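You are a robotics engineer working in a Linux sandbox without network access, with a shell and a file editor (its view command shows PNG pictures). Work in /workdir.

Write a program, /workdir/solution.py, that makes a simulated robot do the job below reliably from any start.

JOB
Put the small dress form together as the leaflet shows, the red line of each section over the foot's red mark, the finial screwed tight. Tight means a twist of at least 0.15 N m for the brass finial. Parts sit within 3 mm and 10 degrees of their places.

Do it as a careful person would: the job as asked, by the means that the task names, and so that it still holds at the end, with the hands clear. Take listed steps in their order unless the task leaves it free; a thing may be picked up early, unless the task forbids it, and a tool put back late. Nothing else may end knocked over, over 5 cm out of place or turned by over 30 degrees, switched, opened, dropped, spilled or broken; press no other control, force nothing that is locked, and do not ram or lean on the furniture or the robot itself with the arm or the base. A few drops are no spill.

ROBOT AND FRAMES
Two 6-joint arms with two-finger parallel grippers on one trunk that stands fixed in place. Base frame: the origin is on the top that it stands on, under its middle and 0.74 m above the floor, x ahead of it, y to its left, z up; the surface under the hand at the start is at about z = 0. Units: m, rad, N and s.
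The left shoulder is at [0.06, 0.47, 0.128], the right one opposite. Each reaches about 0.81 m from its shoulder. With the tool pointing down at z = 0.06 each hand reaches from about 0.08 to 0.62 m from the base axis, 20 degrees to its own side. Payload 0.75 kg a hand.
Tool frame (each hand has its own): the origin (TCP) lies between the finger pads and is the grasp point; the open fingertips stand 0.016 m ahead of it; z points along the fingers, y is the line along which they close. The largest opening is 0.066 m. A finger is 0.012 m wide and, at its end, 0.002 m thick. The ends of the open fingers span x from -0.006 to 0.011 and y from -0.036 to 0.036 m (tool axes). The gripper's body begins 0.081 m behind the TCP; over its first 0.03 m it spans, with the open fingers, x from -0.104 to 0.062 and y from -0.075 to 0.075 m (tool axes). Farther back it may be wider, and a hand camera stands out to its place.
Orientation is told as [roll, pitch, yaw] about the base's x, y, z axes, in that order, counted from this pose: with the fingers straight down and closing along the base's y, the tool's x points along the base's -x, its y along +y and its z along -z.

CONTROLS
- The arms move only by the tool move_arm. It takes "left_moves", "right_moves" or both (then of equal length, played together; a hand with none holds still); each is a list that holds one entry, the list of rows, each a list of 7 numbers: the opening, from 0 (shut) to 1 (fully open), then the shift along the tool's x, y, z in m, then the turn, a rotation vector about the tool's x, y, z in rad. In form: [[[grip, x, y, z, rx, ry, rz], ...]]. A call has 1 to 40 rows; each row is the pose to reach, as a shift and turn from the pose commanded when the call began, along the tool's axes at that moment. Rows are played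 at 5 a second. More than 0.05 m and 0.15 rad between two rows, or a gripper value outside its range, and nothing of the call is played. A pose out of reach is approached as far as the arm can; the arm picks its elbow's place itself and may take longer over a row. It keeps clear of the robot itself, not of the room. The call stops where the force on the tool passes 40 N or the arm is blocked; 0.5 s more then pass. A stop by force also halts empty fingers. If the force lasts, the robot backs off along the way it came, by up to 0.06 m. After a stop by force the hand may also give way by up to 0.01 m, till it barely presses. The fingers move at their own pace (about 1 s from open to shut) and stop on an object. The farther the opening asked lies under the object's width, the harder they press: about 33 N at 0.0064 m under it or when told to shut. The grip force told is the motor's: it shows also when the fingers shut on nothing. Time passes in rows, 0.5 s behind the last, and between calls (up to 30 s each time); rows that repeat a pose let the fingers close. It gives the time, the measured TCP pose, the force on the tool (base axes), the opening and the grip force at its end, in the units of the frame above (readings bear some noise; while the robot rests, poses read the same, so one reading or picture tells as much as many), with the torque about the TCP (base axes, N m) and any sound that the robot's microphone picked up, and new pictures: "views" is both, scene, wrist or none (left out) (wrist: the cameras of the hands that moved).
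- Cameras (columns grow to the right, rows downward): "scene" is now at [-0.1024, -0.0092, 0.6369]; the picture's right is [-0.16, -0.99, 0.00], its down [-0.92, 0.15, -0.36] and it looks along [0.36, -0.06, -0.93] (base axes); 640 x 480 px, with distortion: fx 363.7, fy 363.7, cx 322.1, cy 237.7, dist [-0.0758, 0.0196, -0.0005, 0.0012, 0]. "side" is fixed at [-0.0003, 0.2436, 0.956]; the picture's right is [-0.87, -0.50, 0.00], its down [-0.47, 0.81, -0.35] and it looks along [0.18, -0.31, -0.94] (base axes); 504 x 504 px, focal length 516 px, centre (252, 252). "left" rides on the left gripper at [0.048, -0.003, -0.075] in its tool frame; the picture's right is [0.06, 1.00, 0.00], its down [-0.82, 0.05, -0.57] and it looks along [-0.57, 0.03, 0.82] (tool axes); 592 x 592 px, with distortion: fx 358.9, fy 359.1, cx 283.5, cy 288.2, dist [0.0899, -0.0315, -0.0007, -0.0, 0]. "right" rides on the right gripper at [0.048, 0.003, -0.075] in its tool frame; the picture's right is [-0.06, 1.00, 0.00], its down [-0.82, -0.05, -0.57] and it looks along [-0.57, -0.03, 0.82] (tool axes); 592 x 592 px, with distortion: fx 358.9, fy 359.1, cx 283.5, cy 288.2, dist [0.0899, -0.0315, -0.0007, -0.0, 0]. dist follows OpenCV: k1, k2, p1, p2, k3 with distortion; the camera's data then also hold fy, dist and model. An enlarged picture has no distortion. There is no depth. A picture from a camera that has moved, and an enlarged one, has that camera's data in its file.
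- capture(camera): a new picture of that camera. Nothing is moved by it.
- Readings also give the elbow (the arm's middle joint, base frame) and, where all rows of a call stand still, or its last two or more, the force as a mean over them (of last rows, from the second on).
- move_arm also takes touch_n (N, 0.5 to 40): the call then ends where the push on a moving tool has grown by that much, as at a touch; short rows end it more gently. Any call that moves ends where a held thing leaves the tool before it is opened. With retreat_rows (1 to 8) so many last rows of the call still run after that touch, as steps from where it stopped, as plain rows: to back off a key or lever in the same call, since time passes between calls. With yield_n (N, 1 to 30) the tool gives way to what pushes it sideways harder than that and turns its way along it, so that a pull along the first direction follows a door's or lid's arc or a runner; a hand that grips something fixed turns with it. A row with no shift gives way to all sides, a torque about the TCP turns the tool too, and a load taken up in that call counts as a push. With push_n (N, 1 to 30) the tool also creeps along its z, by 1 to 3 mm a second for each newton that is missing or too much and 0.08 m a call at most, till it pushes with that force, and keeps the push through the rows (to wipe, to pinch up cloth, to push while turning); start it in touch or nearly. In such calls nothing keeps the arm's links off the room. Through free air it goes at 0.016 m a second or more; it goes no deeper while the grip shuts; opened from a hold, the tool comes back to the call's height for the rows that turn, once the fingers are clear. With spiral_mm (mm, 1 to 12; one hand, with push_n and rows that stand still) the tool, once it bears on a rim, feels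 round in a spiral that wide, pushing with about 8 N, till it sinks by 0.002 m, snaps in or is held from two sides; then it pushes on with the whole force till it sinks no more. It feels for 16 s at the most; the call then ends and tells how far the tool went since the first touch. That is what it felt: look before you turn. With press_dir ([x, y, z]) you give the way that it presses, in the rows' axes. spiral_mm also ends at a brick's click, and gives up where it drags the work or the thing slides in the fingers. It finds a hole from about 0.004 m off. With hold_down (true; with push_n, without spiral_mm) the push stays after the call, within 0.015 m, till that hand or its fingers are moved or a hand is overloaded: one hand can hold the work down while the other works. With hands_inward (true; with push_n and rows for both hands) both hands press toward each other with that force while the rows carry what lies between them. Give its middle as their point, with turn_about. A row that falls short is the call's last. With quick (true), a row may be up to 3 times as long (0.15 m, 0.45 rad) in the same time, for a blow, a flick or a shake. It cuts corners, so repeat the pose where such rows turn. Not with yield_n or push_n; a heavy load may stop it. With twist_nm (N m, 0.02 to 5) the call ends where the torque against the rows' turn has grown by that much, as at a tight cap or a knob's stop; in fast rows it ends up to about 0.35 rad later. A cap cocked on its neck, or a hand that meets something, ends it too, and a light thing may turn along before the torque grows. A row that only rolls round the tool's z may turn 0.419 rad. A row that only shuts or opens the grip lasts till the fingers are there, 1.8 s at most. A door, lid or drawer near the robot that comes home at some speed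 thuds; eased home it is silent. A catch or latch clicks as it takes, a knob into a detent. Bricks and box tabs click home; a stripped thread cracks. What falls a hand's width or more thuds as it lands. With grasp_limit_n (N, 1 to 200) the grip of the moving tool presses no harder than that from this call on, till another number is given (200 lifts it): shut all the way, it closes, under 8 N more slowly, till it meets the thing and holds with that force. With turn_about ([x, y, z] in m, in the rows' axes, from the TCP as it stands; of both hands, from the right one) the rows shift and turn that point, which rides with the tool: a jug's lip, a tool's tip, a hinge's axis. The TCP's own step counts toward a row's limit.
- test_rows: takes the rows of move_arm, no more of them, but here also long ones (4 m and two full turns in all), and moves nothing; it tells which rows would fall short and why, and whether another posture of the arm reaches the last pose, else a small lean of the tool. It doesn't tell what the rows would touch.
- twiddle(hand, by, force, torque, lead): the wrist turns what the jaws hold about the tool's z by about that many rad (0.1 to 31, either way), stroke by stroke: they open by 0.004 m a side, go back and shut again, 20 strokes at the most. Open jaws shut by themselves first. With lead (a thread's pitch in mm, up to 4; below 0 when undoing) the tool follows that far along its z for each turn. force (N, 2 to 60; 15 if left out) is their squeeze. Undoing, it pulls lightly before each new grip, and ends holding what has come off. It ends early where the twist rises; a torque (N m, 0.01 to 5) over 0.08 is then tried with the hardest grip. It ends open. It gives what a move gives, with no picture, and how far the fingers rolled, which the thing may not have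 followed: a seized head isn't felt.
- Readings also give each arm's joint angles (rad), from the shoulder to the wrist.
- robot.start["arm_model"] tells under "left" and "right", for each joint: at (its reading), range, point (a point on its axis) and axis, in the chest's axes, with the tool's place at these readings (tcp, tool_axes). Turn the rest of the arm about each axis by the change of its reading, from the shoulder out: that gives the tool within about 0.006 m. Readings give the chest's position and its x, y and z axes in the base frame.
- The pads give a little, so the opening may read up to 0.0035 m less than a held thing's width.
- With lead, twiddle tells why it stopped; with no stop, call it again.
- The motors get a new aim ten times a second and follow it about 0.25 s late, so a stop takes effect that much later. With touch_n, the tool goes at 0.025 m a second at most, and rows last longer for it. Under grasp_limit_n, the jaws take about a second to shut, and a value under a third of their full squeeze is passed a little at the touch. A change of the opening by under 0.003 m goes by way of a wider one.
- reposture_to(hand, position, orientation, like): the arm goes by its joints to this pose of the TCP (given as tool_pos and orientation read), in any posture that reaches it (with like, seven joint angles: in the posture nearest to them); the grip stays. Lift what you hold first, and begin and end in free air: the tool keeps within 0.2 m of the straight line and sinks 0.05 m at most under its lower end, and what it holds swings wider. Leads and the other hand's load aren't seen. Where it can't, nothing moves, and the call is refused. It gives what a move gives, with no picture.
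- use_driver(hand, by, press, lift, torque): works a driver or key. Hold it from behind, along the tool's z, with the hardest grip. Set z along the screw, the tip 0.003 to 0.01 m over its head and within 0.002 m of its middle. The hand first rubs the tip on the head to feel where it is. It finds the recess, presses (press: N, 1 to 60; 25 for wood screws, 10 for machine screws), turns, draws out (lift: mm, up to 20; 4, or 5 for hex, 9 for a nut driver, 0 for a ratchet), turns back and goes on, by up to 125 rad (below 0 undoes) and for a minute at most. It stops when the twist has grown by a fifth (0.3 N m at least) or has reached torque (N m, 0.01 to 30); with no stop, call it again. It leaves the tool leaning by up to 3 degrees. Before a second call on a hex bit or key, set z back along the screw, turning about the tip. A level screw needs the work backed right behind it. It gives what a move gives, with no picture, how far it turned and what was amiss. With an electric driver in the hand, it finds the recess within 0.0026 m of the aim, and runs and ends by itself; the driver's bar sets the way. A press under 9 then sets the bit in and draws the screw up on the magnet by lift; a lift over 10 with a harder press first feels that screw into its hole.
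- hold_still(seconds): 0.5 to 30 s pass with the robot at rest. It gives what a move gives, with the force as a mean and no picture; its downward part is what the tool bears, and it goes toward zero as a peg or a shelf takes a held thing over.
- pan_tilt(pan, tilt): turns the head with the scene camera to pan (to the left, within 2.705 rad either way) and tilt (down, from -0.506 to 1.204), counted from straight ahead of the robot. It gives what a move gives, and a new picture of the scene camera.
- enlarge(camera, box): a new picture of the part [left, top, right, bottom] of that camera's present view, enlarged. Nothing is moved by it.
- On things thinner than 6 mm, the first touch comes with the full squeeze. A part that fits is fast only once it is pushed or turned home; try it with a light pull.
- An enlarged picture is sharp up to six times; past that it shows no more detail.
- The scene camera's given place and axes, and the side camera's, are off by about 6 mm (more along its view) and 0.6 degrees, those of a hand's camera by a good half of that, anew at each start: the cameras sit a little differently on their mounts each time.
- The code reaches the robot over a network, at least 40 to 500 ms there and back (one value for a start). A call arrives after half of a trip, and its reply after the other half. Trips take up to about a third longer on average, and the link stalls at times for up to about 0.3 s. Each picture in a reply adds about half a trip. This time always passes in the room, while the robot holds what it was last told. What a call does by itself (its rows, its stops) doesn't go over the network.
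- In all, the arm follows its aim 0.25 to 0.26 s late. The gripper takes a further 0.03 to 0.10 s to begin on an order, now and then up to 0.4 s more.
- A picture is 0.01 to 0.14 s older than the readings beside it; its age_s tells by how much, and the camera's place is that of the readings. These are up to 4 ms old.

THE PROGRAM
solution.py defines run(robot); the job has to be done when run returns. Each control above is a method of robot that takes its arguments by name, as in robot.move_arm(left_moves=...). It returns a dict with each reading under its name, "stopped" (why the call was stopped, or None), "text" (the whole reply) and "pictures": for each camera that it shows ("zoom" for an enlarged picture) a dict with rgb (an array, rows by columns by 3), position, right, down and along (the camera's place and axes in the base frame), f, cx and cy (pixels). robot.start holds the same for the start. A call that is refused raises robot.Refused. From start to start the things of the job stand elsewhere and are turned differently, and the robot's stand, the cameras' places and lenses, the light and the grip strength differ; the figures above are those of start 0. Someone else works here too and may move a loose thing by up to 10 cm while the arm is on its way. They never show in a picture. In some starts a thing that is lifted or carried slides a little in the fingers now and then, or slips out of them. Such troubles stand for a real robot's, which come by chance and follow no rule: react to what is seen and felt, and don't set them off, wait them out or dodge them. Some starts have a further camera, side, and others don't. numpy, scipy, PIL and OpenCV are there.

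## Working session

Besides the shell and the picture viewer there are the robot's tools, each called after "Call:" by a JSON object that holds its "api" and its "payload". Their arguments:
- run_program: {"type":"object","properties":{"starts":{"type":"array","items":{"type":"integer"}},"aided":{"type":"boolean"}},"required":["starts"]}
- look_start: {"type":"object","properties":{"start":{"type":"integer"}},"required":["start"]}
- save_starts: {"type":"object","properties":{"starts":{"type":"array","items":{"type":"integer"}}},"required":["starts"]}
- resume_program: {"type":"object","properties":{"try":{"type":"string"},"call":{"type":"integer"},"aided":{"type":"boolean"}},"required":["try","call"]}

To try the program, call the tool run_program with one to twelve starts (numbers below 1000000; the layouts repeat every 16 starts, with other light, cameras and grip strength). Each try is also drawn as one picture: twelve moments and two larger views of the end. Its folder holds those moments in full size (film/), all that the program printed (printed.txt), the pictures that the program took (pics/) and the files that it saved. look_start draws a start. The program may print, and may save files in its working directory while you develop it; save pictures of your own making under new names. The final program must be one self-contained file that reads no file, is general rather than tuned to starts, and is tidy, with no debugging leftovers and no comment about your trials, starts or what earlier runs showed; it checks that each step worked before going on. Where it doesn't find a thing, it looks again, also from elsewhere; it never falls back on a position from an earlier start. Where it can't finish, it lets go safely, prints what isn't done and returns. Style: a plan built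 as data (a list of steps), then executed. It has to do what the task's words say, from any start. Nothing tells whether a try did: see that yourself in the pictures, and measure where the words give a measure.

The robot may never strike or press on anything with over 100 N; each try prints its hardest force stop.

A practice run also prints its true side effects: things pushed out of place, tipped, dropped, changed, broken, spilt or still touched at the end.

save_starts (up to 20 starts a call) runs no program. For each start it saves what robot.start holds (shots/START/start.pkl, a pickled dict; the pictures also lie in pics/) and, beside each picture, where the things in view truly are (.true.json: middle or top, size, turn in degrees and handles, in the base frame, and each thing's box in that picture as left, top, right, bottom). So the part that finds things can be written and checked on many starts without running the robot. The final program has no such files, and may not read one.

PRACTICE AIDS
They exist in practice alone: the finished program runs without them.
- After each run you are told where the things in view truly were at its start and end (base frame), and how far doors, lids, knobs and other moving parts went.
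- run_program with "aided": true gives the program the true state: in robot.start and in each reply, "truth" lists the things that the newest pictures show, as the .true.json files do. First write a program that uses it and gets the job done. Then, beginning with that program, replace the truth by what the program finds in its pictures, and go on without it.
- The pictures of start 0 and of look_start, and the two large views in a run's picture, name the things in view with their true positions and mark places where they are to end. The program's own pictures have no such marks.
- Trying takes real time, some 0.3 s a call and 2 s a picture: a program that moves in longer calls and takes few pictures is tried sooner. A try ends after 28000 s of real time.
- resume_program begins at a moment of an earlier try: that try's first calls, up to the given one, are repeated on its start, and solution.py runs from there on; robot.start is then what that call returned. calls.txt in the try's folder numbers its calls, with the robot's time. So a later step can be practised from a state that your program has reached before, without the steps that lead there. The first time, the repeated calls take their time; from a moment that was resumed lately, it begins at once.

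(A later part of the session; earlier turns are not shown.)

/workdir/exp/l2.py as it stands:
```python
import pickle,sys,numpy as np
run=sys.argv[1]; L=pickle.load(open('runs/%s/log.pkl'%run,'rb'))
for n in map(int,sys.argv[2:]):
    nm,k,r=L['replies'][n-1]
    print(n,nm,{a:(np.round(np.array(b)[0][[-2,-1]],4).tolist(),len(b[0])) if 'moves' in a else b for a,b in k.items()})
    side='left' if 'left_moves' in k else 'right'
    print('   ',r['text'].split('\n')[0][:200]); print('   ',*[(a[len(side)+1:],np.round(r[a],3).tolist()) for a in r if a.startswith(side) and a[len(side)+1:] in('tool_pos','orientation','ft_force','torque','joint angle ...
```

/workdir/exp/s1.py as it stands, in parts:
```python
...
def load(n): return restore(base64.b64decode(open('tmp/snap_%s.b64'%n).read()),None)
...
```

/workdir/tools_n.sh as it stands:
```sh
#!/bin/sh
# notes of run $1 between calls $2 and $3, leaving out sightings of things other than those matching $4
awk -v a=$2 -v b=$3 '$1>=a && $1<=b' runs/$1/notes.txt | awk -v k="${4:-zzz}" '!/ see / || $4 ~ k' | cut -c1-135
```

Call:
{"api": "run_program", "payload": {"starts": [50,52,54,61,47,57,49,51,60,62,63,64], "aided": true}}

```text
start 50: the program ran to its end; ended at 996 s after 366 calls; force stops 0; side effects: none; picture: runs/019_start50/film.png
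truly, at the start (base frame, m): iron foot middle [0.238, 0.032, 0.02], turned -28.0 degrees; square pole middle [0.178, -0.317, 0.028], turned 88.0 degrees; wooden column middle [0.207, -0.088, 0.018], turned -7.0 degrees; hip section middle [0.331, 0.232, 0.03], turned 49.0 degrees; waist section middle [-0.008, 0.312, 0.021], turned 91.0 degrees; bust section middle [0.004, 0.183, 0.036], turned 42.0 degrees; neck piece middle [0.288, -0.262, 0.018], turned 73.0 degrees; neck plate middle [0.183, 0.366, 0.005], turned 12.0 degrees; brass finial middle [0.089, -0.09, 0.015], turned 106.0 degrees; dress form leaflet middle [0.527, -0.133, 0.133], turned -99.0 degrees; pole board middle [0.182, -0.257, 0.011], turned -92.0 degrees; section board middle [0.172, 0.226, 0.004], turned -89.0 degrees; yellow t-shirt middle [0.372, -0.494, 0.009], its own corners (two of the hem, then the upper outer ends) [[0.438, -0.373, 0.002], [0.431, -0.374, 0.016], [0.509, -0.475, 0.009], [0.519, -0.485, 0.01]], the middle of its top edge [0.276, -0.397, 0.023], 32% lying open; pink scarf middle [0.395, 0.458, 0.018], its own corners [[0.434, 0.434, 0.001], [0.495, 0.54, 0.001], [0.3, 0.551, 0.001], [0.266, 0.391, 0.001]], 37% lying open
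truly, at the end (base frame, m): iron foot middle [0.215, 0.065, 0.02], turned -31.0 degrees; square pole middle [0.215, 0.066, 0.146], turned -120.0 degrees; wooden column middle [0.215, 0.065, 0.062], turned -32.0 degrees; hip section middle [0.216, 0.067, 0.105], turned -33.0 degrees; waist section middle [0.215, 0.065, 0.151], turned -33.0 degrees; bust section middle [0.213, 0.062, 0.207], turned -30.0 degrees; neck piece middle [0.215, 0.065, 0.252], turned 149.0 degrees; neck plate middle [0.215, 0.065, 0.267], turned -121.0 degrees; brass finial middle [0.215, 0.066, 0.286], turned 2.0 degrees; pink scarf middle [0.395, 0.458, 0.018], its own corners [[0.434, 0.434, 0.001], [0.495, 0.54, 0.001], [0.3, 0.551, 0.001], [0.266, 0.391, 0.001]], 37% lying open; yellow t-shirt middle [0.372, -0.494, 0.009], its own corners (two of the hem, then the upper outer ends) [[0.438, -0.373, 0.002], [0.431, -0.374, 0.016], [0.509, -0.475, 0.009], [0.519, -0.485, 0.01]], the middle of its top edge [0.276, -0.397, 0.023], 32% lying open; pole board middle [0.182, -0.257, 0.011], turned -92.0 degrees; section board middle [0.172, 0.226, 0.004], turned -89.0 degrees; dress form leaflet middle [0.527, -0.133, 0.133], turned -99.0 degrees
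Trying to slide on the neck plate: the left hand was unable to reach a pose.
The dress form is put together.
calls 366 real 1437s cpu 122s troubles 1

start 52: the program ran to its end; ended at 2146 s after 940 calls; force stops 2, the hardest at 45 N; side effects: none; picture: runs/019_start52/film.png
truly, at the start (base frame, m): iron foot middle [0.166, -0.035, 0.02], turned 97.0 degrees; square pole middle [0.134, -0.283, 0.028], turned 82.0 degrees; wooden column middle [0.177, -0.193, 0.026], turned -134.0 degrees; hip section middle [0.226, 0.153, 0.033], turned 172.0 degrees; waist section middle [0.078, 0.308, 0.029], turned 23.0 degrees; bust section middle [0.263, 0.263, 0.044], turned 116.0 degrees; neck piece middle [0.316, 0.064, 0.01], turned -3.0 degrees; neck plate middle [-0.019, 0.313, 0.005], turned 168.0 degrees; brass finial middle [0.119, -0.14, 0.023], turned -7.0 degrees; section board middle [0.162, 0.228, 0.004], turned -94.0 degrees; dress form leaflet middle [0.546, -0.133, 0.133], turned -108.0 degrees; pole board middle [0.144, -0.224, 0.011], turned -98.0 degrees; pink scarf middle [0.395, 0.458, 0.018], its own corners [[0.434, 0.433, 0.001], [0.495, 0.54, 0.001], [0.3, 0.551, 0.001], [0.266, 0.391, 0.001]], 37% lying open; yellow t-shirt middle [0.372, -0.494, 0.009], its own corners (two of the hem, then the upper outer ends) [[0.438, -0.373, 0.002], [0.431, -0.375, 0.016], [0.509, -0.475, 0.009], [0.518, -0.485, 0.01]], the middle of its top edge [0.276, -0.397, 0.023], 32% lying open
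truly, at the end (base frame, m): iron foot middle [0.166, -0.035, 0.02], turned 97.0 degrees; square pole middle [0.166, -0.035, 0.146], turned -172.0 degrees; wooden column middle [0.166, -0.035, 0.062], turned 8.0 degrees; hip section middle [0.142, 0.197, 0.033], turned 59.0 degrees; waist section middle [0.078, 0.307, 0.029], turned 23.0 degrees; bust section middle [0.263, 0.263, 0.044], turned 116.0 degrees; neck piece middle [0.316, 0.064, 0.01], turned -3.0 degrees; neck plate middle [-0.019, 0.313, 0.005], turned 168.0 degrees; brass finial middle [0.119, -0.14, 0.023], turned -7.0 degrees; pink scarf middle [0.395, 0.458, 0.018], its own corners [[0.434, 0.433, 0.001], [0.495, 0.54, 0.001], [0.3, 0.551, 0.001], [0.266, 0.391, 0.001]], 37% lying open; yellow t-shirt middle [0.372, -0.494, 0.009], its own corners (two of the hem, then the upper outer ends) [[0.438, -0.373, 0.002], [0.431, -0.375, 0.016], [0.509, -0.475, 0.009], [0.518, -0.485, 0.01]], the middle of its top edge [0.276, -0.397, 0.023], 32% lying open; section board middle [0.163, 0.227, 0.004], turned -93.0 degrees; pole board middle [0.144, -0.224, 0.011], turned -98.0 degrees
Trying to slide on the column: the column isn't where it was.
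Trying to slide on the hip section: the right hand is held up.
Trying to slide on the hip section: the right hand is held up.
Trying to slide on the hip section: the right hand is held up.
Trying to slide on the hip section: the right hand is held up.
Trying to slide on the hip section: the right hand is held up.
Trying to slide on the hip section: the right hand is held up.
Trying to slide on the hip section: the right hand is held up.
Trying to slide on the hip section: the hip isn't seen in the fingers.
Trying to slide on the hip section: the right hand is held up.
Trying to slide on the hip section: the right hand is held up.
Trying to slide on the hip section: the right hand is held up.
Trying to slide on the hip section: the hip isn't seen in the fingers.
Not done: slide on the hip section; slide on the waist section; slide on the bust section; slide on the neck piece; slide on the neck plate; screw the finial on.
calls 940 real 2635s cpu 251s troubles 15

start 54: the program ran to its end; ended at 1042 s after 437 calls; force stops 0; side effects: none; picture: runs/019_start54/film.png
truly, at the start (base frame, m): iron foot middle [0.155, 0.013, 0.02], turned 168.0 degrees; square pole middle [0.184, -0.249, 0.028], turned 99.0 degrees; wooden column middle [0.113, -0.146, 0.026], turned -9.0 degrees; hip section middle [0.215, 0.297, 0.033], turned 150.0 degrees; waist section middle [0.076, 0.143, 0.021], turned -147.0 degrees; bust section middle [0.024, 0.23, 0.044], turned -1.0 degrees; neck piece middle [0.323, 0.097, 0.01], turned 77.0 degrees; neck plate middle [0.341, 0.163, 0.005], turned 38.0 degrees; brass finial middle [0.231, -0.104, 0.023], turned -180.0 degrees; pole board middle [0.176, -0.189, 0.011], turned -81.0 degrees; dress form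 leaflet middle [0.533, -0.074, 0.133], turned -76.0 degrees; section board middle [0.158, 0.27, 0.004], turned -90.0 degrees; yellow t-shirt middle [0.372, -0.444, 0.009], its own corners (two of the hem, then the upper outer ends) [[0.438, -0.323, 0.002], [0.431, -0.324, 0.016], [0.509, -0.425, 0.009], [0.518, -0.435, 0.01]], the middle of its top edge [0.276, -0.347, 0.023], 32% lying open; pink scarf middle [0.395, 0.508, 0.018], its own corners [[0.434, 0.484, 0.001], [0.495, 0.59, 0.001], [0.3, 0.601, 0.001], [0.265, 0.441, 0.001]], 37% lying open
truly, at the end (base frame, m): iron foot middle [0.18, 0.048, 0.02], turned 172.0 degrees; square pole middle [0.18, 0.049, 0.146], turned -95.0 degrees; wooden column middle [0.18, 0.048, 0.062], turned 83.0 degrees; hip section middle [0.18, 0.047, 0.105], turned 173.0 degrees; waist section middle [0.18, 0.05, 0.151], turned 174.0 degrees; bust section middle [0.18, 0.053, 0.207], turned 173.0 degrees; neck piece middle [0.18, 0.049, 0.252], turned 84.0 degrees; neck plate middle [0.18, 0.049, 0.267], turned -97.0 degrees; brass finial middle [0.18, 0.049, 0.286], turned 77.0 degrees; pink scarf middle [0.395, 0.508, 0.018], its own corners [[0.434, 0.484, 0.001], [0.495, 0.59, 0.001], [0.3, 0.601, 0.001], [0.265, 0.441, 0.001]], 37% lying open; yellow t-shirt middle [0.372, -0.444, 0.009], its own corners (two of the hem, then the upper outer ends) [[0.438, -0.323, 0.002], [0.431, -0.324, 0.016], [0.509, -0.425, 0.009], [0.518, -0.435, 0.01]], the middle of its top edge [0.276, -0.347, 0.023], 32% lying open; section board middle [0.158, 0.27, 0.004], turned -90.0 degrees; pole board middle [0.176, -0.189, 0.011], turned -81.0 degrees
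The dress form is put together.
calls 437 real 1568s cpu 146s troubles 0

start 61: the program ran to its end; ended at 1052 s after 364 calls; force stops 0; side effects: none; picture: runs/019_start61/film.png
truly, at the start (base frame, m): iron foot middle [0.142, -0.014, 0.02], turned 26.0 degrees; square pole middle [0.202, -0.316, 0.028], turned 100.0 degrees; wooden column middle [0.334, -0.108, 0.018], turned 44.0 degrees; hip section middle [0.192, 0.313, 0.033], turned 5.0 degrees; waist section middle [0.104, 0.119, 0.028], turned 89.0 degrees; bust section middle [0.3, 0.065, 0.036], turned -110.0 degrees; neck piece middle [0.126, -0.228, 0.018], turned -91.0 degrees; neck plate middle [0.048, 0.348, 0.005], turned 96.0 degrees; brass finial middle [0.226, 0.094, 0.015], turned 169.0 degrees; dress form leaflet middle [0.48, -0.084, 0.133], turned -93.0 degrees; pole board middle [0.193, -0.257, 0.011], turned -80.0 degrees; section board middle [0.158, 0.22, 0.004], turned -90.0 degrees; yellow t-shirt middle [0.372, -0.494, 0.009], its own corners (two of the hem, then the upper outer ends) [[0.438, -0.373, 0.002], [0.431, -0.375, 0.016], [0.509, -0.475, 0.009], [0.518, -0.485, 0.01]], the middle of its top edge [0.276, -0.397, 0.023], 32% lying open; pink scarf middle [0.395, 0.458, 0.018], its own corners [[0.434, 0.433, 0.001], [0.495, 0.54, 0.001], [0.3, 0.551, 0.001], [0.266, 0.391, 0.001]], 37% lying open
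truly, at the end (base frame, m): iron foot middle [0.142, -0.014, 0.02], turned 26.0 degrees; square pole middle [0.142, -0.015, 0.146], turned -154.0 degrees; wooden column middle [0.143, -0.014, 0.062], turned -154.0 degrees; hip section middle [0.142, -0.014, 0.105], turned 26.0 degrees; waist section middle [0.143, -0.015, 0.151], turned 27.0 degrees; bust section middle [0.144, -0.018, 0.208], turned 25.0 degrees; neck piece middle [0.142, -0.015, 0.253], turned -64.0 degrees; neck plate middle [0.048, 0.348, 0.005], turned 96.0 degrees; brass finial middle [0.226, 0.094, 0.015], turned 169.0 degrees; pink scarf middle [0.395, 0.458, 0.018], its own corners [[0.434, 0.433, 0.001], [0.495, 0.54, 0.001], [0.3, 0.551, 0.001], [0.266, 0.391, 0.001]], 37% lying open; yellow t-shirt middle [0.372, -0.494, 0.009], its own corners (two of the hem, then the upper outer ends) [[0.438, -0.373, 0.002], [0.431, -0.375, 0.016], [0.509, -0.475, 0.009], [0.518, -0.485, 0.01]], the middle of its top edge [0.276, -0.397, 0.023], 32% lying open; pole board middle [0.193, -0.257, 0.011], turned -80.0 degrees; section board middle [0.158, 0.22, 0.004], turned -90.0 degrees
Trying to slide on the hip section: there is no room to take the hip.
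Trying to slide on the neck plate: the left hand was unable to reach a pose.
Trying to slide on the neck plate: the left hand was unable to reach a pose.
Trying to slide on the neck plate: the left hand was unable to reach a pose.
Trying to slide on the neck plate: the left hand was unable to reach a pose.
Trying to slide on the neck plate: the left hand was unable to reach a pose.
Trying to slide on the neck plate: the left hand was unable to reach a pose.
Trying to slide on the neck plate: the left hand was unable to reach a pose.
Trying to slide on the neck plate: the left hand was unable to reach a pose.
Trying to slide on the neck plate: the left hand was unable to reach a pose.
Trying to slide on the neck plate: the left hand was unable to reach a pose.
Trying to slide on the neck plate: the left hand was unable to reach a pose.
Trying to slide on the neck plate: the left hand was unable to reach a pose.
Not done: slide on the neck plate; screw the finial on.
calls 364 real 1375s cpu 159s troubles 13

start 47: the program ran to its end; ended at 875 s after 371 calls; force stops 0; side effects: none; picture: runs/019_start47/film.png
truly, at the start (base frame, m): iron foot middle [0.232, 0.035, 0.02], turned -113.0 degrees; square pole middle [0.123, -0.308, 0.028], turned 89.0 degrees; wooden column middle [0.212, -0.128, 0.018], turned 56.0 degrees; hip section middle [0.251, 0.2, 0.032], turned 29.0 degrees; waist section middle [-0.006, 0.241, 0.029], turned 99.0 degrees; bust section middle [0.182, 0.298, 0.044], turned 22.0 degrees; neck piece middle [0.244, -0.076, 0.01], turned -173.0 degrees; neck plate middle [0.096, 0.287, 0.013], turned -21.0 degrees; brass finial middle [0.071, -0.087, 0.015], turned 179.0 degrees; dress form leaflet middle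 [0.492, -0.169, 0.133], turned -90.0 degrees; pole board middle [0.126, -0.248, 0.011], turned -91.0 degrees; section board middle [0.108, 0.22, 0.004], turned -90.0 degrees; yellow t-shirt middle [0.322, -0.494, 0.009], its own corners (two of the hem, then the upper outer ends) [[0.388, -0.373, 0.002], [0.381, -0.374, 0.016], [0.459, -0.475, 0.009], [0.469, -0.485, 0.01]], the middle of its top edge [0.226, -0.397, 0.023], 32% lying open; pink scarf middle [0.345, 0.458, 0.018], its own corners [[0.384, 0.433, 0.001], [0.445, 0.54, 0.001], [0.25, 0.551, 0.001], [0.216, 0.391, 0.001]], 37% lying open
truly, at the end (base frame, m): iron foot middle [0.215, 0.064, 0.02], turned -107.0 degrees; square pole middle [0.215, 0.064, 0.146], turned -103.0 degrees; wooden column middle [0.216, 0.064, 0.062], turned 76.0 degrees; hip section middle [0.216, 0.064, 0.105], turned -105.0 degrees; waist section middle [0.215, 0.065, 0.151], turned -106.0 degrees; bust section middle [0.211, 0.065, 0.207], turned -104.0 degrees; neck piece middle [0.215, 0.064, 0.252], turned 76.0 degrees; neck plate middle [0.215, 0.064, 0.267], turned 166.0 degrees; brass finial middle [0.215, 0.064, 0.286], turned 94.0 degrees; pink scarf middle [0.345, 0.458, 0.018], its own corners [[0.384, 0.433, 0.001], [0.445, 0.54, 0.001], [0.25, 0.551, 0.001], [0.216, 0.391, 0.001]], 37% lying open; yellow t-shirt middle [0.322, -0.494, 0.009], its own corners (two of the hem, then the upper outer ends) [[0.388, -0.373, 0.002], [0.381, -0.374, 0.016], [0.459, -0.475, 0.009], [0.469, -0.485, 0.01]], the middle of its top edge [0.226, -0.397, 0.023], 32% lying open; dress form leaflet middle [0.492, -0.169, 0.133], turned -90.0 degrees; pole board middle [0.126, -0.248, 0.011], turned -91.0 degrees; section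 board middle [0.108, 0.22, 0.004], turned -90.0 degrees
The dress form is put together.
calls 371 real 1274s cpu 104s troubles 0

start 57: the program ran to its end; ended at 1153 s after 443 calls; force stops 0; side effects: none; picture: runs/019_start57/film.png
truly, at the start (base frame, m): iron foot middle [0.193, 0.003, 0.02], turned -92.0 degrees; square pole middle [0.155, -0.239, 0.028], turned 88.0 degrees; wooden column middle [0.179, 0.112, 0.018], turned 7.0 degrees; hip section middle [0.05, 0.303, 0.033], turned 68.0 degrees; waist section middle [0.091, 0.188, 0.027], turned -74.0 degrees; bust section middle [0.225, 0.287, 0.044], turned -91.0 degrees; neck piece middle [0.189, -0.304, 0.01], turned 143.0 degrees; neck plate middle [0.331, 0.219, 0.005], turned -179.0 degrees; brass finial middle [0.155, -0.062, 0.013], turned 100.0 degrees; dress form leaflet middle [0.521, -0.053, 0.133], turned -80.0 degrees; pole board middle [0.159, -0.179, 0.011], turned -92.0 degrees; section board middle [0.152, 0.289, 0.004], turned -94.0 degrees; yellow t-shirt middle [0.372, -0.444, 0.009], its own corners (two of the hem, then the upper outer ends) [[0.438, -0.323, 0.002], [0.431, -0.325, 0.016], [0.509, -0.425, 0.009], [0.518, -0.435, 0.01]], the middle of its top edge [0.276, -0.347, 0.023], 32% lying open; pink scarf middle [0.395, 0.508, 0.018], its own corners [[0.434, 0.483, 0.001], [0.495, 0.59, 0.001], [0.3, 0.601, 0.001], [0.266, 0.441, 0.001]], 37% lying open
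truly, at the end (base frame, m): iron foot middle [0.172, 0.04, 0.02], turned -88.0 degrees; square pole middle [0.173, 0.04, 0.146], turned 92.0 degrees; wooden column middle [0.173, 0.04, 0.062], turned 91.0 degrees; hip section middle [0.174, 0.04, 0.105], turned -89.0 degrees; waist section middle [0.172, 0.04, 0.151], turned -89.0 degrees; bust section middle [0.169, 0.04, 0.207], turned -88.0 degrees; neck piece middle [0.173, 0.04, 0.252], turned -89.0 degrees; neck plate middle [0.173, 0.04, 0.267], turned -89.0 degrees; brass finial middle [0.173, 0.04, 0.286], turned -59.0 degrees; pink scarf middle [0.395, 0.508, 0.018], its own corners [[0.434, 0.483, 0.001], [0.495, 0.59, 0.001], [0.3, 0.601, 0.001], [0.266, 0.441, 0.001]], 37% lying open; yellow t-shirt middle [0.372, -0.444, 0.009], its own corners (two of the hem, then the upper outer ends) [[0.438, -0.323, 0.002], [0.431, -0.325, 0.016], [0.509, -0.425, 0.009], [0.518, -0.435, 0.01]], the middle of its top edge [0.276, -0.347, 0.023], 32% lying open; section board middle [0.152, 0.289, 0.004], turned -94.0 degrees; pole board middle [0.159, -0.179, 0.011], turned -92.0 degrees
Trying to screw the finial on: there is no room to take the finial.
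Trying to screw the finial on: the right hand was stopped in row 10 (right hand): the held thing left the tool; the commanded pose is now the measured one.
Trying to screw the finial on: the right hand was stopped in row 3 (right hand): the held thing left the tool; the commanded pose is now the measured one.
Trying to screw the finial on: there is no room to take the finial.
The dress form is put together.
calls 443 real 1704s cpu 218s troubles 4

start 49: the program ran to its end; ended at 952 s after 408 calls; force stops 0; side effects: none; picture: runs/019_start49/film.png
truly, at the start (base frame, m): iron foot middle [0.19, -0.076, 0.02], turned -91.0 degrees; square pole middle [0.17, -0.336, 0.028], turned 94.0 degrees; wooden column middle [0.328, -0.132, 0.018], turned 52.0 degrees; hip section middle [0.345, 0.112, 0.031], turned -9.0 degrees; waist section middle [0.154, 0.091, 0.029], turned -9.0 degrees; bust section middle [0.074, 0.333, 0.036], turned -153.0 degrees; neck piece middle [0.11, -0.255, 0.018], turned 14.0 degrees; neck plate middle [0.24, 0.051, 0.005], turned -119.0 degrees; brass finial middle [0.074, -0.076, 0.015], turned 180.0 degrees; pink scarf middle [0.395, 0.408, 0.018], its own corners [[0.434, 0.383, 0.001], [0.495, 0.49, 0.001], [0.3, 0.501, 0.001], [0.266, 0.341, 0.001]], 37% lying open; yellow t-shirt middle [0.372, -0.544, 0.009], its own corners (two of the hem, then the upper outer ends) [[0.438, -0.423, 0.002], [0.431, -0.425, 0.016], [0.509, -0.525, 0.009], [0.518, -0.535, 0.01]], the middle of its top edge [0.276, -0.447, 0.023], 32% lying open; dress form leaflet middle [0.528, -0.174, 0.133], turned -110.0 degrees; pole board middle [0.167, -0.276, 0.011], turned -86.0 degrees; section board middle [0.203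, 0.171, 0.004], turned -97.0 degrees
truly, at the end (base frame, m): iron foot middle [0.191, -0.077, 0.02], turned -92.0 degrees; square pole middle [0.19, -0.077, 0.146], turned -91.0 degrees; wooden column middle [0.19, -0.077, 0.062], turned 88.0 degrees; hip section middle [0.192, -0.077, 0.105], turned -91.0 degrees; waist section middle [0.189, -0.077, 0.151], turned -92.0 degrees; bust section middle [0.186, -0.077, 0.207], turned -92.0 degrees; neck piece middle [0.191, -0.077, 0.252], turned 87.0 degrees; neck plate middle [0.19, -0.077, 0.267], turned -93.0 degrees; brass finial middle [0.19, -0.077, 0.286], turned 44.0 degrees; pink scarf middle [0.395, 0.408, 0.018], its own corners [[0.434, 0.383, 0.001], [0.495, 0.49, 0.001], [0.3, 0.501, 0.001], [0.266, 0.341, 0.001]], 37% lying open; yellow t-shirt middle [0.372, -0.544, 0.009], its own corners (two of the hem, then the upper outer ends) [[0.438, -0.423, 0.002], [0.431, -0.425, 0.016], [0.509, -0.525, 0.009], [0.518, -0.535, 0.01]], the middle of its top edge [0.276, -0.447, 0.023], 32% lying open; pole board middle [0.167, -0.276, 0.011], turned -86.0 degrees; dress form leaflet middle [0.528, -0.174, 0.133], turned -110.0 degrees; section board middle [0.203, 0.171, 0.004], turned -97.0 degrees
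The dress form is put together.
calls 408 real 1497s cpu 150s troubles 0

start 51: the program ran to its end; ended at 926 s after 376 calls; force stops 0; side effects: none; picture: runs/019_start51/film.png
truly, at the start (base frame, m): iron foot middle [0.154, 0.011, 0.02], turned 107.0 degrees; square pole middle [0.181, -0.321, 0.028], turned 84.0 degrees; wooden column middle [0.065, -0.173, 0.026], turned 35.0 degrees; hip section middle [0.332, 0.197, 0.029], turned 144.0 degrees; waist section middle [-0.003, 0.151, 0.021], turned 150.0 degrees; bust section middle [0.223, 0.193, 0.044], turned 119.0 degrees; neck piece middle [0.288, -0.072, 0.01], turned 130.0 degrees; neck plate middle [0.098, 0.291, 0.013], turned 63.0 degrees; brass finial middle [0.297, -0.226, 0.023], turned 118.0 degrees; dress form leaflet middle [0.534, -0.114, 0.133], turned -77.0 degrees; pole board middle [0.189, -0.262, 0.011], turned -96.0 degrees; section board middle [0.16, 0.244, 0.004], turned -86.0 degrees; yellow t-shirt middle [0.372, -0.494, 0.009], its own corners (two of the hem, then the upper outer ends) [[0.438, -0.373, 0.002], [0.431, -0.374, 0.016], [0.509, -0.475, 0.009], [0.519, -0.485, 0.01]], the middle of its top edge [0.276, -0.397, 0.023], 32% lying open; pink scarf middle [0.395, 0.458, 0.018], its own corners [[0.434, 0.434, 0.001], [0.495, 0.54, 0.001], [0.3, 0.551, 0.001], [0.266, 0.391, 0.001]], 37% lying open
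truly, at the end (base frame, m): iron foot middle [0.128, 0.039, 0.02], turned 106.0 degrees; square pole middle [0.129, 0.039, 0.146], turned -162.0 degrees; wooden column middle [0.129, 0.039, 0.062], turned -163.0 degrees; hip section middle [0.127, 0.038, 0.105], turned 106.0 degrees; waist section middle [0.129, 0.039, 0.151], turned 107.0 degrees; bust section middle [0.132, 0.04, 0.207], turned 107.0 degrees; neck piece middle [0.129, 0.039, 0.252], turned 107.0 degrees; neck plate middle [0.128, 0.039, 0.267], turned -164.0 degrees; brass finial middle [0.129, 0.039, 0.286], turned -131.0 degrees; pink scarf middle [0.395, 0.458, 0.018], its own corners [[0.434, 0.434, 0.001], [0.495, 0.54, 0.001], [0.3, 0.551, 0.001], [0.266, 0.391, 0.001]], 37% lying open; yellow t-shirt middle [0.372, -0.494, 0.009], its own corners (two of the hem, then the upper outer ends) [[0.438, -0.373, 0.002], [0.431, -0.374, 0.016], [0.509, -0.475, 0.009], [0.519, -0.485, 0.01]], the middle of its top edge [0.276, -0.397, 0.023], 32% lying open; pole board middle [0.189, -0.262, 0.011], turned -96.0 degrees; section board middle [0.16, 0.244, 0.004], turned -86.0 degrees
The dress form is put together.
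calls 376 real 1385s cpu 115s troubles 0

start 60: the program ran to its end; ended at 870 s after 366 calls; force stops 0; side effects: none; picture: runs/019_start60/film.png
truly, at the start (base frame, m): iron foot middle [0.241, -0.036, 0.02], turned 30.0 degrees; square pole middle [0.156, -0.34, 0.028], turned 90.0 degrees; wooden column middle [0.22, -0.219, 0.026], turned 160.0 degrees; hip section middle [0.34, 0.142, 0.025], turned -97.0 degrees; waist section middle [0.102, 0.132, 0.029], turned 177.0 degrees; bust section middle [0.136, 0.281, 0.042], turned -79.0 degrees; neck piece middle [0.289, -0.21, 0.018], turned 115.0 degrees; neck plate middle [0.1, 0.014, 0.005], turned -17.0 degrees; brass finial middle [0.308, -0.161, 0.015], turned 83.0 degrees; yellow t-shirt middle [0.372, -0.544, 0.009], its own corners (two of the hem, then the upper outer ends) [[0.438, -0.423, 0.002], [0.431, -0.425, 0.016], [0.509, -0.525, 0.009], [0.518, -0.535, 0.01]], the middle of its top edge [0.276, -0.447, 0.023], 32% lying open; dress form leaflet middle [0.554, -0.238, 0.133], turned -91.0 degrees; section board middle [0.134, 0.177, 0.004], turned -93.0 degrees; pole board middle [0.158, -0.28, 0.011], turned -90.0 degrees
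truly, at the end (base frame, m): iron foot middle [0.241, -0.036, 0.02], turned 30.0 degrees; square pole middle [0.24, -0.036, 0.146], turned -152.0 degrees; wooden column middle [0.241, -0.036, 0.062], turned -152.0 degrees; hip section middle [0.24, -0.035, 0.105], turned 27.0 degrees; waist section middle [0.241, -0.037, 0.151], turned 27.0 degrees; bust section middle [-0.012, 0.251, 0.031], turned 63.0 degrees; neck piece middle [0.289, -0.21, 0.018], turned 115.0 degrees; neck plate middle [0.1, 0.014, 0.005], turned -17.0 degrees; brass finial middle [0.308, -0.161, 0.015], turned 83.0 degrees; yellow t-shirt middle [0.372, -0.544, 0.009], its own corners (two of the hem, then the upper outer ends) [[0.438, -0.423, 0.002], [0.431, -0.425, 0.016], [0.509, -0.525, 0.009], [0.518, -0.535, 0.01]], the middle of its top edge [0.276, -0.447, 0.023], 32% lying open; pink scarf middle [0.395, 0.408, 0.018], its own corners [[0.434, 0.383, 0.001], [0.495, 0.49, 0.001], [0.3, 0.501, 0.001], [0.266, 0.341, 0.001]], 37% lying open; dress form leaflet middle [0.554, -0.238, 0.133], turned -91.0 degrees; pole board middle [0.158, -0.28, 0.011], turned -90.0 degrees; section board middle [0.134, 0.176, 0.004], turned -93.0 degrees
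Trying to slide on the bust section: the right hand was stopped in row 9 (right hand): the held thing left the tool; the commanded pose is now the measured one.
Trying to slide on the bust section: no good hold on the bust was reached.
Trying to slide on the bust section: the bust can't be pushed to a better place.
Trying to slide on the bust section: the bust can't be pushed to a better place.
Trying to slide on the bust section: the bust can't be pushed to a better place.
Trying to slide on the bust section: the bust can't be pushed to a better place.
Trying to slide on the bust section: the bust can't be pushed to a better place.
Trying to slide on the bust section: the bust can't be pushed to a better place.
Trying to slide on the bust section: the bust can't be pushed to a better place.
Trying to slide on the bust section: the bust can't be pushed to a better place.
Trying to slide on the bust section: the bust can't be pushed to a better place.
Trying to slide on the bust section: the bust can't be pushed to a better place.
Not done: slide on the bust section; slide on the neck piece; slide on the neck plate; screw the finial on.
calls 366 real 1239s cpu 151s troubles 12

start 62: the program ran to its end; ended at 1366 s after 571 calls; force stops 1, the hardest at 40 N; side effects: none; picture: runs/019_start62/film.png
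truly, at the start (base frame, m): iron foot middle [0.238, -0.02, 0.02], turned -3.0 degrees; square pole middle [0.144, -0.302, 0.028], turned 88.0 degrees; wooden column middle [0.277, -0.127, 0.018], turned -62.0 degrees; hip section middle [0.3, 0.271, 0.033], turned -37.0 degrees; waist section middle [0.093, 0.14, 0.029], turned 130.0 degrees; bust section middle [0.16, 0.246, 0.044], turned -92.0 degrees; neck piece middle [0.332, -0.193, 0.01], turned -126.0 degrees; neck plate middle [0.021, 0.322, 0.009], turned 159.0 degrees; brass finial middle [0.141, -0.166, 0.023], turned -170.0 degrees; dress form leaflet middle [0.508, -0.086, 0.133], turned -94.0 degrees; pole board middle [0.148, -0.242, 0.011], turned -92.0 degrees; section board middle [0.163, 0.216, 0.004], turned -92.0 degrees; yellow t-shirt middle [0.372, -0.494, 0.009], its own corners (two of the hem, then the upper outer ends) [[0.438, -0.373, 0.002], [0.431, -0.374, 0.016], [0.509, -0.475, 0.009], [0.519, -0.485, 0.01]], the middle of its top edge [0.276, -0.397, 0.023], 32% lying open
truly, at the end (base frame, m): iron foot middle [0.217, -0.062, 0.02], turned -7.0 degrees; square pole middle [0.217, -0.062, 0.146], turned 84.0 degrees; wooden column middle [0.217, -0.062, 0.062], turned 82.0 degrees; hip section middle [0.217, -0.061, 0.105], turned -8.0 degrees; waist section middle [0.217, -0.063, 0.151], turned -9.0 degrees; bust section middle [0.216, -0.066, 0.207], turned -7.0 degrees; neck piece middle [0.217, -0.062, 0.252], turned -11.0 degrees; neck plate middle [0.217, -0.062, 0.267], turned -9.0 degrees; brass finial middle [0.217, -0.062, 0.286], turned 31.0 degrees; pink scarf middle [0.395, 0.458, 0.018], its own corners [[0.434, 0.434, 0.001], [0.495, 0.54, 0.001], [0.3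, 0.551, 0.001], [0.266, 0.391, 0.001]], 37% lying open; yellow t-shirt middle [0.372, -0.494, 0.009], its own corners (two of the hem, then the upper outer ends) [[0.438, -0.373, 0.002], [0.431, -0.374, 0.016], [0.509, -0.475, 0.009], [0.519, -0.485, 0.01]], the middle of its top edge [0.276, -0.397, 0.023], 32% lying open; pole board middle [0.148, -0.242, 0.011], turned -92.0 degrees; section board middle [0.163, 0.216, 0.004], turned -92.0 degrees
Trying to slide on the hip section: the hip isn't seen in the fingers.
Trying to slide on the neck plate: there is no room to take the plate.
Trying to screw the finial on: the finial took a twist of only 0.19 N m.
The dress form is put together.
calls 571 real 1970s cpu 132s troubles 4

start 63: the program ran to its end; ended at 970 s after 368 calls; force stops 0; side effects: none; picture: runs/019_start63/film.png
truly, at the start (base frame, m): iron foot middle [0.232, 0.035, 0.02], turned -113.0 degrees; square pole middle [0.123, -0.308, 0.028], turned 89.0 degrees; wooden column middle [0.212, -0.128, 0.018], turned 56.0 degrees; hip section middle [0.251, 0.2, 0.032], turned 29.0 degrees; waist section middle [-0.006, 0.241, 0.029], turned 99.0 degrees; bust section middle [0.182, 0.298, 0.044], turned 22.0 degrees; neck piece middle [0.244, -0.076, 0.01], turned -173.0 degrees; neck plate middle [0.096, 0.287, 0.013], turned -21.0 degrees; brass finial middle [0.071, -0.087, 0.015], turned 179.0 degrees; dress form leaflet middle [0.492, -0.169, 0.133], turned -90.0 degrees; section board middle [0.108, 0.22, 0.004], turned -90.0 degrees; pole board middle [0.126, -0.248, 0.011], turned -91.0 degrees; pink scarf middle [0.345, 0.458, 0.018], its own corners [[0.384, 0.433, 0.001], [0.445, 0.54, 0.001],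 [0.25, 0.551, 0.001], [0.216, 0.391, 0.001]], 37% lying open
truly, at the end (base frame, m): iron foot middle [0.215, 0.064, 0.02], turned -105.0 degrees; square pole middle [0.215, 0.064, 0.146], turned -104.0 degrees; wooden column middle [0.214, 0.064, 0.062], turned 73.0 degrees; hip section middle [0.216, 0.064, 0.105], turned -106.0 degrees; waist section middle [0.214, 0.064, 0.151], turned -106.0 degrees; bust section middle [0.211, 0.065, 0.207], turned -106.0 degrees; neck piece middle [0.214, 0.064, 0.252], turned 164.0 degrees; neck plate middle [0.215, 0.064, 0.267], turned 75.0 degrees; brass finial middle [0.215, 0.064, 0.286], turned 18.0 degrees; pink scarf middle [0.345, 0.458, 0.018], its own corners [[0.384, 0.433, 0.001], [0.445, 0.54, 0.001], [0.25, 0.551, 0.001], [0.216, 0.391, 0.001]], 37% lying open; yellow t-shirt middle [0.322, -0.494, 0.009], its own corners (two of the hem, then the upper outer ends) [[0.388, -0.373, 0.002], [0.381, -0.374, 0.016], [0.459, -0.475, 0.009], [0.469, -0.485, 0.01]], the middle of its top edge [0.226, -0.397, 0.023], 32% lying open; dress form leaflet middle [0.492, -0.169, 0.133], turned -90.0 degrees; pole board middle [0.126, -0.248, 0.011], turned -91.0 degrees; section board middle [0.108, 0.22, 0.004], turned -90.0 degrees
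Trying to slide on the hip section: the hip isn't where it was.
The dress form is put together.
calls 368 real 1439s cpu 116s troubles 1

start 64: the program ran to its end; ended at 1031 s after 439 calls; force stops 0; side effects: none; picture: runs/019_start64/film.png
truly, at the start (base frame, m): iron foot middle [0.134, -0.019, 0.02], turned -90.0 degrees; square pole middle [0.156, -0.29, 0.028], turned 90.0 degrees; wooden column middle [0.215, -0.165, 0.026], turned -78.0 degrees; hip section middle [-0.014, 0.185, 0.025], turned 97.0 degrees; waist section middle [0.3, -0.067, 0.021], turned -41.0 degrees; bust section middle [0.201, 0.109, 0.041], turned 83.0 degrees; neck piece middle [0.103, 0.079, 0.01], turned 48.0 degrees; neck plate middle [0.352, 0.184, 0.005], turned 153.0 degrees; brass finial middle [0.078, -0.117, 0.015], turned -121.0 degrees; dress form leaflet middle [0.535, -0.107, 0.133], turned -85.0 degrees; pole board middle [0.158, -0.23, 0.011], turned -90.0 degrees; section board middle [0.158, 0.22, 0.004], turned -90.0 degrees; yellow t-shirt middle [0.372, -0.494, 0.009], its own corners (two of the hem, then the upper outer ends) [[0.438, -0.373, 0.002], [0.431, -0.374, 0.016], [0.509, -0.475, 0.009], [0.519, -0.485, 0.01]], the middle of its top edge [0.276, -0.397, 0.023], 32% lying open
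truly, at the end (base frame, m): iron foot middle [0.131, -0.036, 0.02], turned -94.0 degrees; square pole middle [0.13, -0.036, 0.146], turned -92.0 degrees; wooden column middle [0.131, -0.036, 0.062], turned 86.0 degrees; hip section middle [0.132, -0.036, 0.105], turned -94.0 degrees; waist section middle [0.13, -0.036, 0.151], turned -94.0 degrees; bust section middle [0.126, -0.036, 0.207], turned -93.0 degrees; neck piece middle [0.13, -0.036, 0.252], turned 86.0 degrees; neck plate middle [0.13, -0.036, 0.267], turned 86.0 degrees; brass finial middle [0.13, -0.036, 0.286], turned -147.0 degrees; pink scarf middle [0.395, 0.458, 0.018], its own corners [[0.434, 0.434, 0.001], [0.495, 0.54, 0.001], [0.3, 0.551, 0.001], [0.266, 0.391, 0.001]], 37% lying open; yellow t-shirt middle [0.372, -0.494, 0.009], its own corners (two of the hem, then the upper outer ends) [[0.438, -0.373, 0.002], [0.431, -0.374, 0.016], [0.509, -0.475, 0.009], [0.519, -0.485, 0.01]], the middle of its top edge [0.276, -0.397, 0.023], 32% lying open; pole board middle [0.158, -0.231, 0.011], turned -90.0 degrees; section board middle [0.158, 0.22, 0.004], turned -90.0 degrees
Trying to slide on the neck plate: the left hand was stopped in row 19 (left hand): the held thing left the tool; the commanded pose is now the measured one.
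The dress form is put together.
calls 439 real 1521s cpu 145s troubles 1
```

```bash
cd /workdir; grep -n "TROUBLE\|choose\|STOPPED" runs/019_start52/notes.txt | head -24 | cut -c1-170; n=$(grep "held up" runs/019_start52/notes.txt | head -1 | awk '{print $1}'); ./tools_n.sh 019_start52 $((n-22)) $((n+14)) hip
```

```text
131: 42  choose pole right angle 68 (0.0 2.8 131.1) direct
189: 71  choose column right angle 56 (-3.2 -0.9 21.2) direct
197: 74 TROUBLE the column isn't where it was
216: 84  choose column right angle 56 (2.3 2.3 21.2) direct
274:111  choose hip left angle -15 (-0.5 1.2 24.9) (141 199 8)
307:128  choose hip right angle 56 (-1.7 1.2 24.1) direct
321:139 TROUBLE the right hand is held up
356:161  choose hip right angle 56 (-1.7 1.2 24.1) direct
371:173 TROUBLE the right hand is held up
406:195  choose hip left angle -15 (-0.5 1.2 24.9) (141 199 8)
441:212  choose hip right angle 56 (-1.7 1.2 24.1) direct
454:222 TROUBLE the right hand is held up
489:244  choose hip left angle -15 (-0.5 1.2 24.9) (141 199 8)
524:261  choose hip left angle -15 (-0.5 1.2 24.9) (141 199 8)
559:278  choose hip right angle 56 (-1.7 1.2 24.1) direct
570:286 TROUBLE the right hand is held up
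605:308  choose hip left angle -15 (-0.5 1.2 24.9) (141 199 8)
640:325  choose hip left angle -15 (-0.5 1.2 24.9) (141 199 8)
678:345  choose hip left angle -15 (-0.5 1.2 24.9) (141 199 8)
716:365  choose hip right angle -45 (-3.5 0.6 40.5) direct
728:374 TROUBLE the right hand is held up
763:396  choose hip left angle -15 (-0.5 1.2 24.9) (141 199 8)
799:414  choose hip left angle -15 (-0.5 1.2 24.9) (141 199 8)
834:431  choose hip left angle -15 (-0.5 1.2 24.9) (141 199 8)
117   move left 1 to (225 156 69) err (-0.0 -0.6 -3.9)(0.3 0.3 0.0) F (1 -2 -0)
118    see hand hip True 0.83 n242 d1.9 (-0.4 -0.5 0.1)(-0.6 -0.1 0.5)
118 SET_DOWN left  507s
119   move left 1 to (139 199 71) err (-0.5 -0.3 -1.7)(0.2 0.2 -0.0) F (-0 -2 -1)
120    see hand hip True 0.75 n239 d1.1 first 0.74 (-0.0 -0.0 -0.0)(0.1 0.1 0.0)
121   move left 1 to (141 199 38) err (1.0 -0.2 0.3)(0.0 -0.3 0.2) F (0 -1 -0)
122   move left 1 to (139 200 33) err (-0.8 0.7 1.3)(-0.0 -0.1 -0.3) F (-0 1 0)
122 LET_GO left 523s
123   grip left 66.0 -> 66.0
124   move left 1 to (131 187 87) err (-0.3 -1.1 1.3)(-0.1 -0.1 -0.2) F (-0 -0 -0)
125    see hand hip True 0.79 n239 d2.1 first 0.79 (-0.1 -0.0 -0.4)(0.1 1.1 0.1)
126   move left 1 to (330 471 278) err (-0.1 0.9 0.1)(-0.0 -0.3 0.1) F (-0 -0 -0)
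126 CHECK_TABLE 533s
128    see scene hip True 0.80 n100 d0.6 (-0.5 -1.0 -0.1)(0.0 -0.0 -0.3)
128  choose hip right angle 56 (-1.7 1.2 24.1) direct
128 PICK  hip  538s
128 APPROACH  hip 538s
129   grip right 66.0 -> 66.0
131   move right 2 to (139 198 96) err (0.7 -0.0 4.1)(0.6 0.2 -0.1) F (0 -2 -0)
132    see hand hip True 0.83 n182 d1.1 (0.8 -0.9 2.2)(0.2 -0.1 -0.1)
133   move right 1 to (138 197 92) err (0.0 -0.6 -0.4)(-0.3 -0.0 -0.1) F (-0 -1 -0)
134   move right 1 to (138 198 36) err (0.1 0.5 3.5)(0.1 -0.2 -0.2) F (1 -2 0)
135   move right 1 to (137 198 31) err (-0.9 0.3 -0.5)(0.3 0.2 0.0) F (-1 -0 -0)
136   move right 1 to (138 198 31) err (-0.0 -0.2 -0.6)(-0.2 0.1 0.1) F (-0 -3 0)
137   grip right 0.0 -> 54.2
139 TROUBLE the right hand is held up
139 RECOVER 565s
139 PUT_BACK right 565s
140   move right 1 to (137 198 69) err (-1.3 0.4 -3.4)(-0.3 -0.1 0.5) F (1 2 -2)
141   move right 1 to (137 199 52) err (-1.6 1.1 9.8)(0.8 0.2 0.5) F (0 -2 -1)
142   move right 1 to (138 199 52) err (-0.3 1.2 10.1)(0.9 0.0 0.1) F (0 -0 0)
143   move right 1 to (137 199 38) err (-1.0 0.6 6.4)(0.7 -0.1 0.6) F (-0 -3 -1)
143 LET_GO right 575s
144   grip right 66.0 -> 66.0
145   move right 1 to (136 199 97) err (-1.2 0.8 -1.3)(0.1 0.1 0.4) F (1 2 -0)
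147   move right 2 to (333 -471 278) err (3.3 -0.8 -0.2)(0.8 -0.5 0.3) F (1 -0 -1)
148 FIT hip 591s
148 CHECK_TABLE 591s
```

```bash
cd /workdir; n=$(grep "unable to reach" runs/019_start61/notes.txt | head -1 | awk '{print $1}'); ./tools_n.sh 019_start61 $((n-6)) $((n+12)) plate; python exp/l2.py 019_start61 $n; python - <<E
import pickle
L=pickle.load(open('runs/019_start61/log.pkl','rb')); print(L['replies'][$n-1][2]['text'][:900])
E
n=$(grep "unable to reach" runs/019_start50/notes.txt | head -1 | awk '{print $1}'); ./tools_n.sh 019_start50 $((n-4)) $((n+2)) plate; python exp/l2.py 019_start50 $n
```

```text
246   height neck (-0.0 -0.3 0.1)(-0.1 0.5 0.3)
246 FIT plate 945s
246 CHECK_TABLE 945s
248    see scene plate True 0.84 n51 d0.5 (0.0 -0.0 -0.0)(0.0 0.0 0.1)
248 FETCH plate 949s
248 BRING_WITHIN_REACH plate 949s
248   awkward plate 0.13
248  choose plate left angle -30 (-5.8 1.6 18.6) (80 220 8)
248 PICK  plate  968s
248 APPROACH  plate 968s
249   grip left 49.9 -> 50.0
250   move left 1 to (48 316 66) err (-0.5 1.1 -0.4)(0.2 0.1 -0.2) F (1 0 -1)
251    see hand plate True 0.66 n142 d0.7 first 0.66 (0.0 -0.2 0.1)(0.0 -0.0 -0.2)
252 TROUBLE the left hand was unable to reach a pose
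252 RECOVER 985s
252 LET_GO left 985s
253   grip left 66.0 -> 66.0
254   move left 1 to (49 315 68) err (0.5 3.5 -2.5)(0.5 0.0 -0.2) F (0 0 -1)
255   move left 1 to (330 470 278) err (-0.1 0.0 -0.2)(0.8 -0.1 -0.0) F (1 -0 -1)
256 FIT plate 996s
256 CHECK_TABLE 996s
258    see scene plate True 0.85 n52 d0.4 (0.0 -0.0 -0.0)(0.0 0.0 0.1)
258 FETCH plate 1000s
258 BRING_WITHIN_REACH plate 1000s
258   awkward plate 0.13
258  choose plate left angle -30 (-5.8 1.6 18.6) (80 220 8)
258 PICK  plate  1009s
258 APPROACH  plate 1009s
259   grip left 49.9 -> 50.0
260   move left 1 to (48 315 66) err (-0.3 0.8 -0.5)(0.1 -0.1 -0.1) F (0 -0 -0)
261    see hand plate True 0.64 n147 d0.5 first 0.60 (-0.0 -0.2 0.2)(0.0 0.0 -0.2)
262 TROUBLE the left hand was unable to reach a pose
262 RECOVER 1029s
262 LET_GO left 1029s
263   grip left 66.0 -> 66.0
264   move left 1 to (48 312 71) err (0.0 1.4 -2.3)(0.5 0.1 -0.5) F (-0 2 0)
252 move_arm {'left_moves': ([[0.7566, -0.0014, -0.0023, 0.0584, 0.0017, 0.0131, 0.0089], [0.7566, -0.0028, -0.0023, 0.0545, -0.0008, -0.0026, 0.0107]], 11)}
    clock: 705.2
    ('tool_pos', [0.061, 0.342, 0.027]) ('orientation', [-0.005, 0.567, -1.799]) ('ft_force', [-0.8, -1.5, 2.6]) ('torque', [0.12, 0.0, 0.02]) ('joint angles', [1.667, -0.04, 0.0, 2.51, -0.07, 1.237, -0.089])
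clock: 705.2
left_tool_pos: [0.0606, 0.3417, 0.0269]
left_orientation: [-0.005, 0.567, -1.799]
left_ft_force: [-0.8, -1.5, 2.6]
left_torque: [0.12, 0.0, 0.02]
left_grip_width: 0.05
left_finger_force: 0.0
left_joint angles: [1.667, -0.04, 0.0, 2.51, -0.07, 1.237, -0.089]
left_elbow: [0.055, 0.423, 0.4301]
left hand out of reach, approached as far as the arm can: row 8 (row 8: the arm would meet the robot's body; short by 0.006 m and 0.0 rad)
right_tool_pos: [0.3259, -0.4679, 0.2778]
right_orientation: [-0.021, -0.012, 0.003]
right_ft_force: [-0.5, -0.8, 0.1]
right_torque: [0.01, -0.03, -0.01]
right_grip_width: 0.0656
right_finger_force: 0.1
right_joint angles: [0.023, -0.304, 0.0, 1.723, -0.021, 1.712, 0.016]
right_elbow: [0.0269, -0.4708, 0.4321]
left joints allow a turn about the tool's z of: [0.0, -0.873]
chest position: [-0.0, -0.0, 0.1282]
chest axes: [[1.0, 0.0, 0.0], [0.0, 1.0, 0.0
235   grip left 49.9 -> 50.0
236   move left 1 to (204 372 73) err (-0.7 -1.0 1.0)(-0.2 -0.3 -0.2) F (1 -1 0)
237    see hand plate True 0.93 n150 d0.7 (-1.4 0.1 0.5)(0.0 0.0 1.5)
238   move left 1 to (204 373 73) err (-0.3 0.4 -0.0)(-0.0 0.1 0.4) F (1 -1 -1)
239 TROUBLE the left hand was unable to reach a pose
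239 RECOVER 959s
240   move left 2 to (330 470 277) err (-0.3 0.4 -1.7)(0.3 0.4 0.1) F (1 0 0)
241 FIT plate 969s
241 CHECK_TABLE 969s
239 move_arm {'left_moves': ([[0.7564, -0.0001, -0.0038, 0.0588, 0.0129, -0.0087, -0.0051], [0.7564, 0.0017, -0.0016, 0.0552, 0.0026, 0.004, -0.0045]], 11)}
    clock: 677.6
    ('tool_pos', [0.187, 0.364, 0.033]) ('orientation', [0.0, -0.288, -2.84]) ('ft_force', [0.6, 0.0, 1.5]) ('torque', [0.06, 0.09, 0.0]) ('joint angles', [0.456, -0.241, 0.0, 2.583, 0.23, 1.021, -2.527])
```

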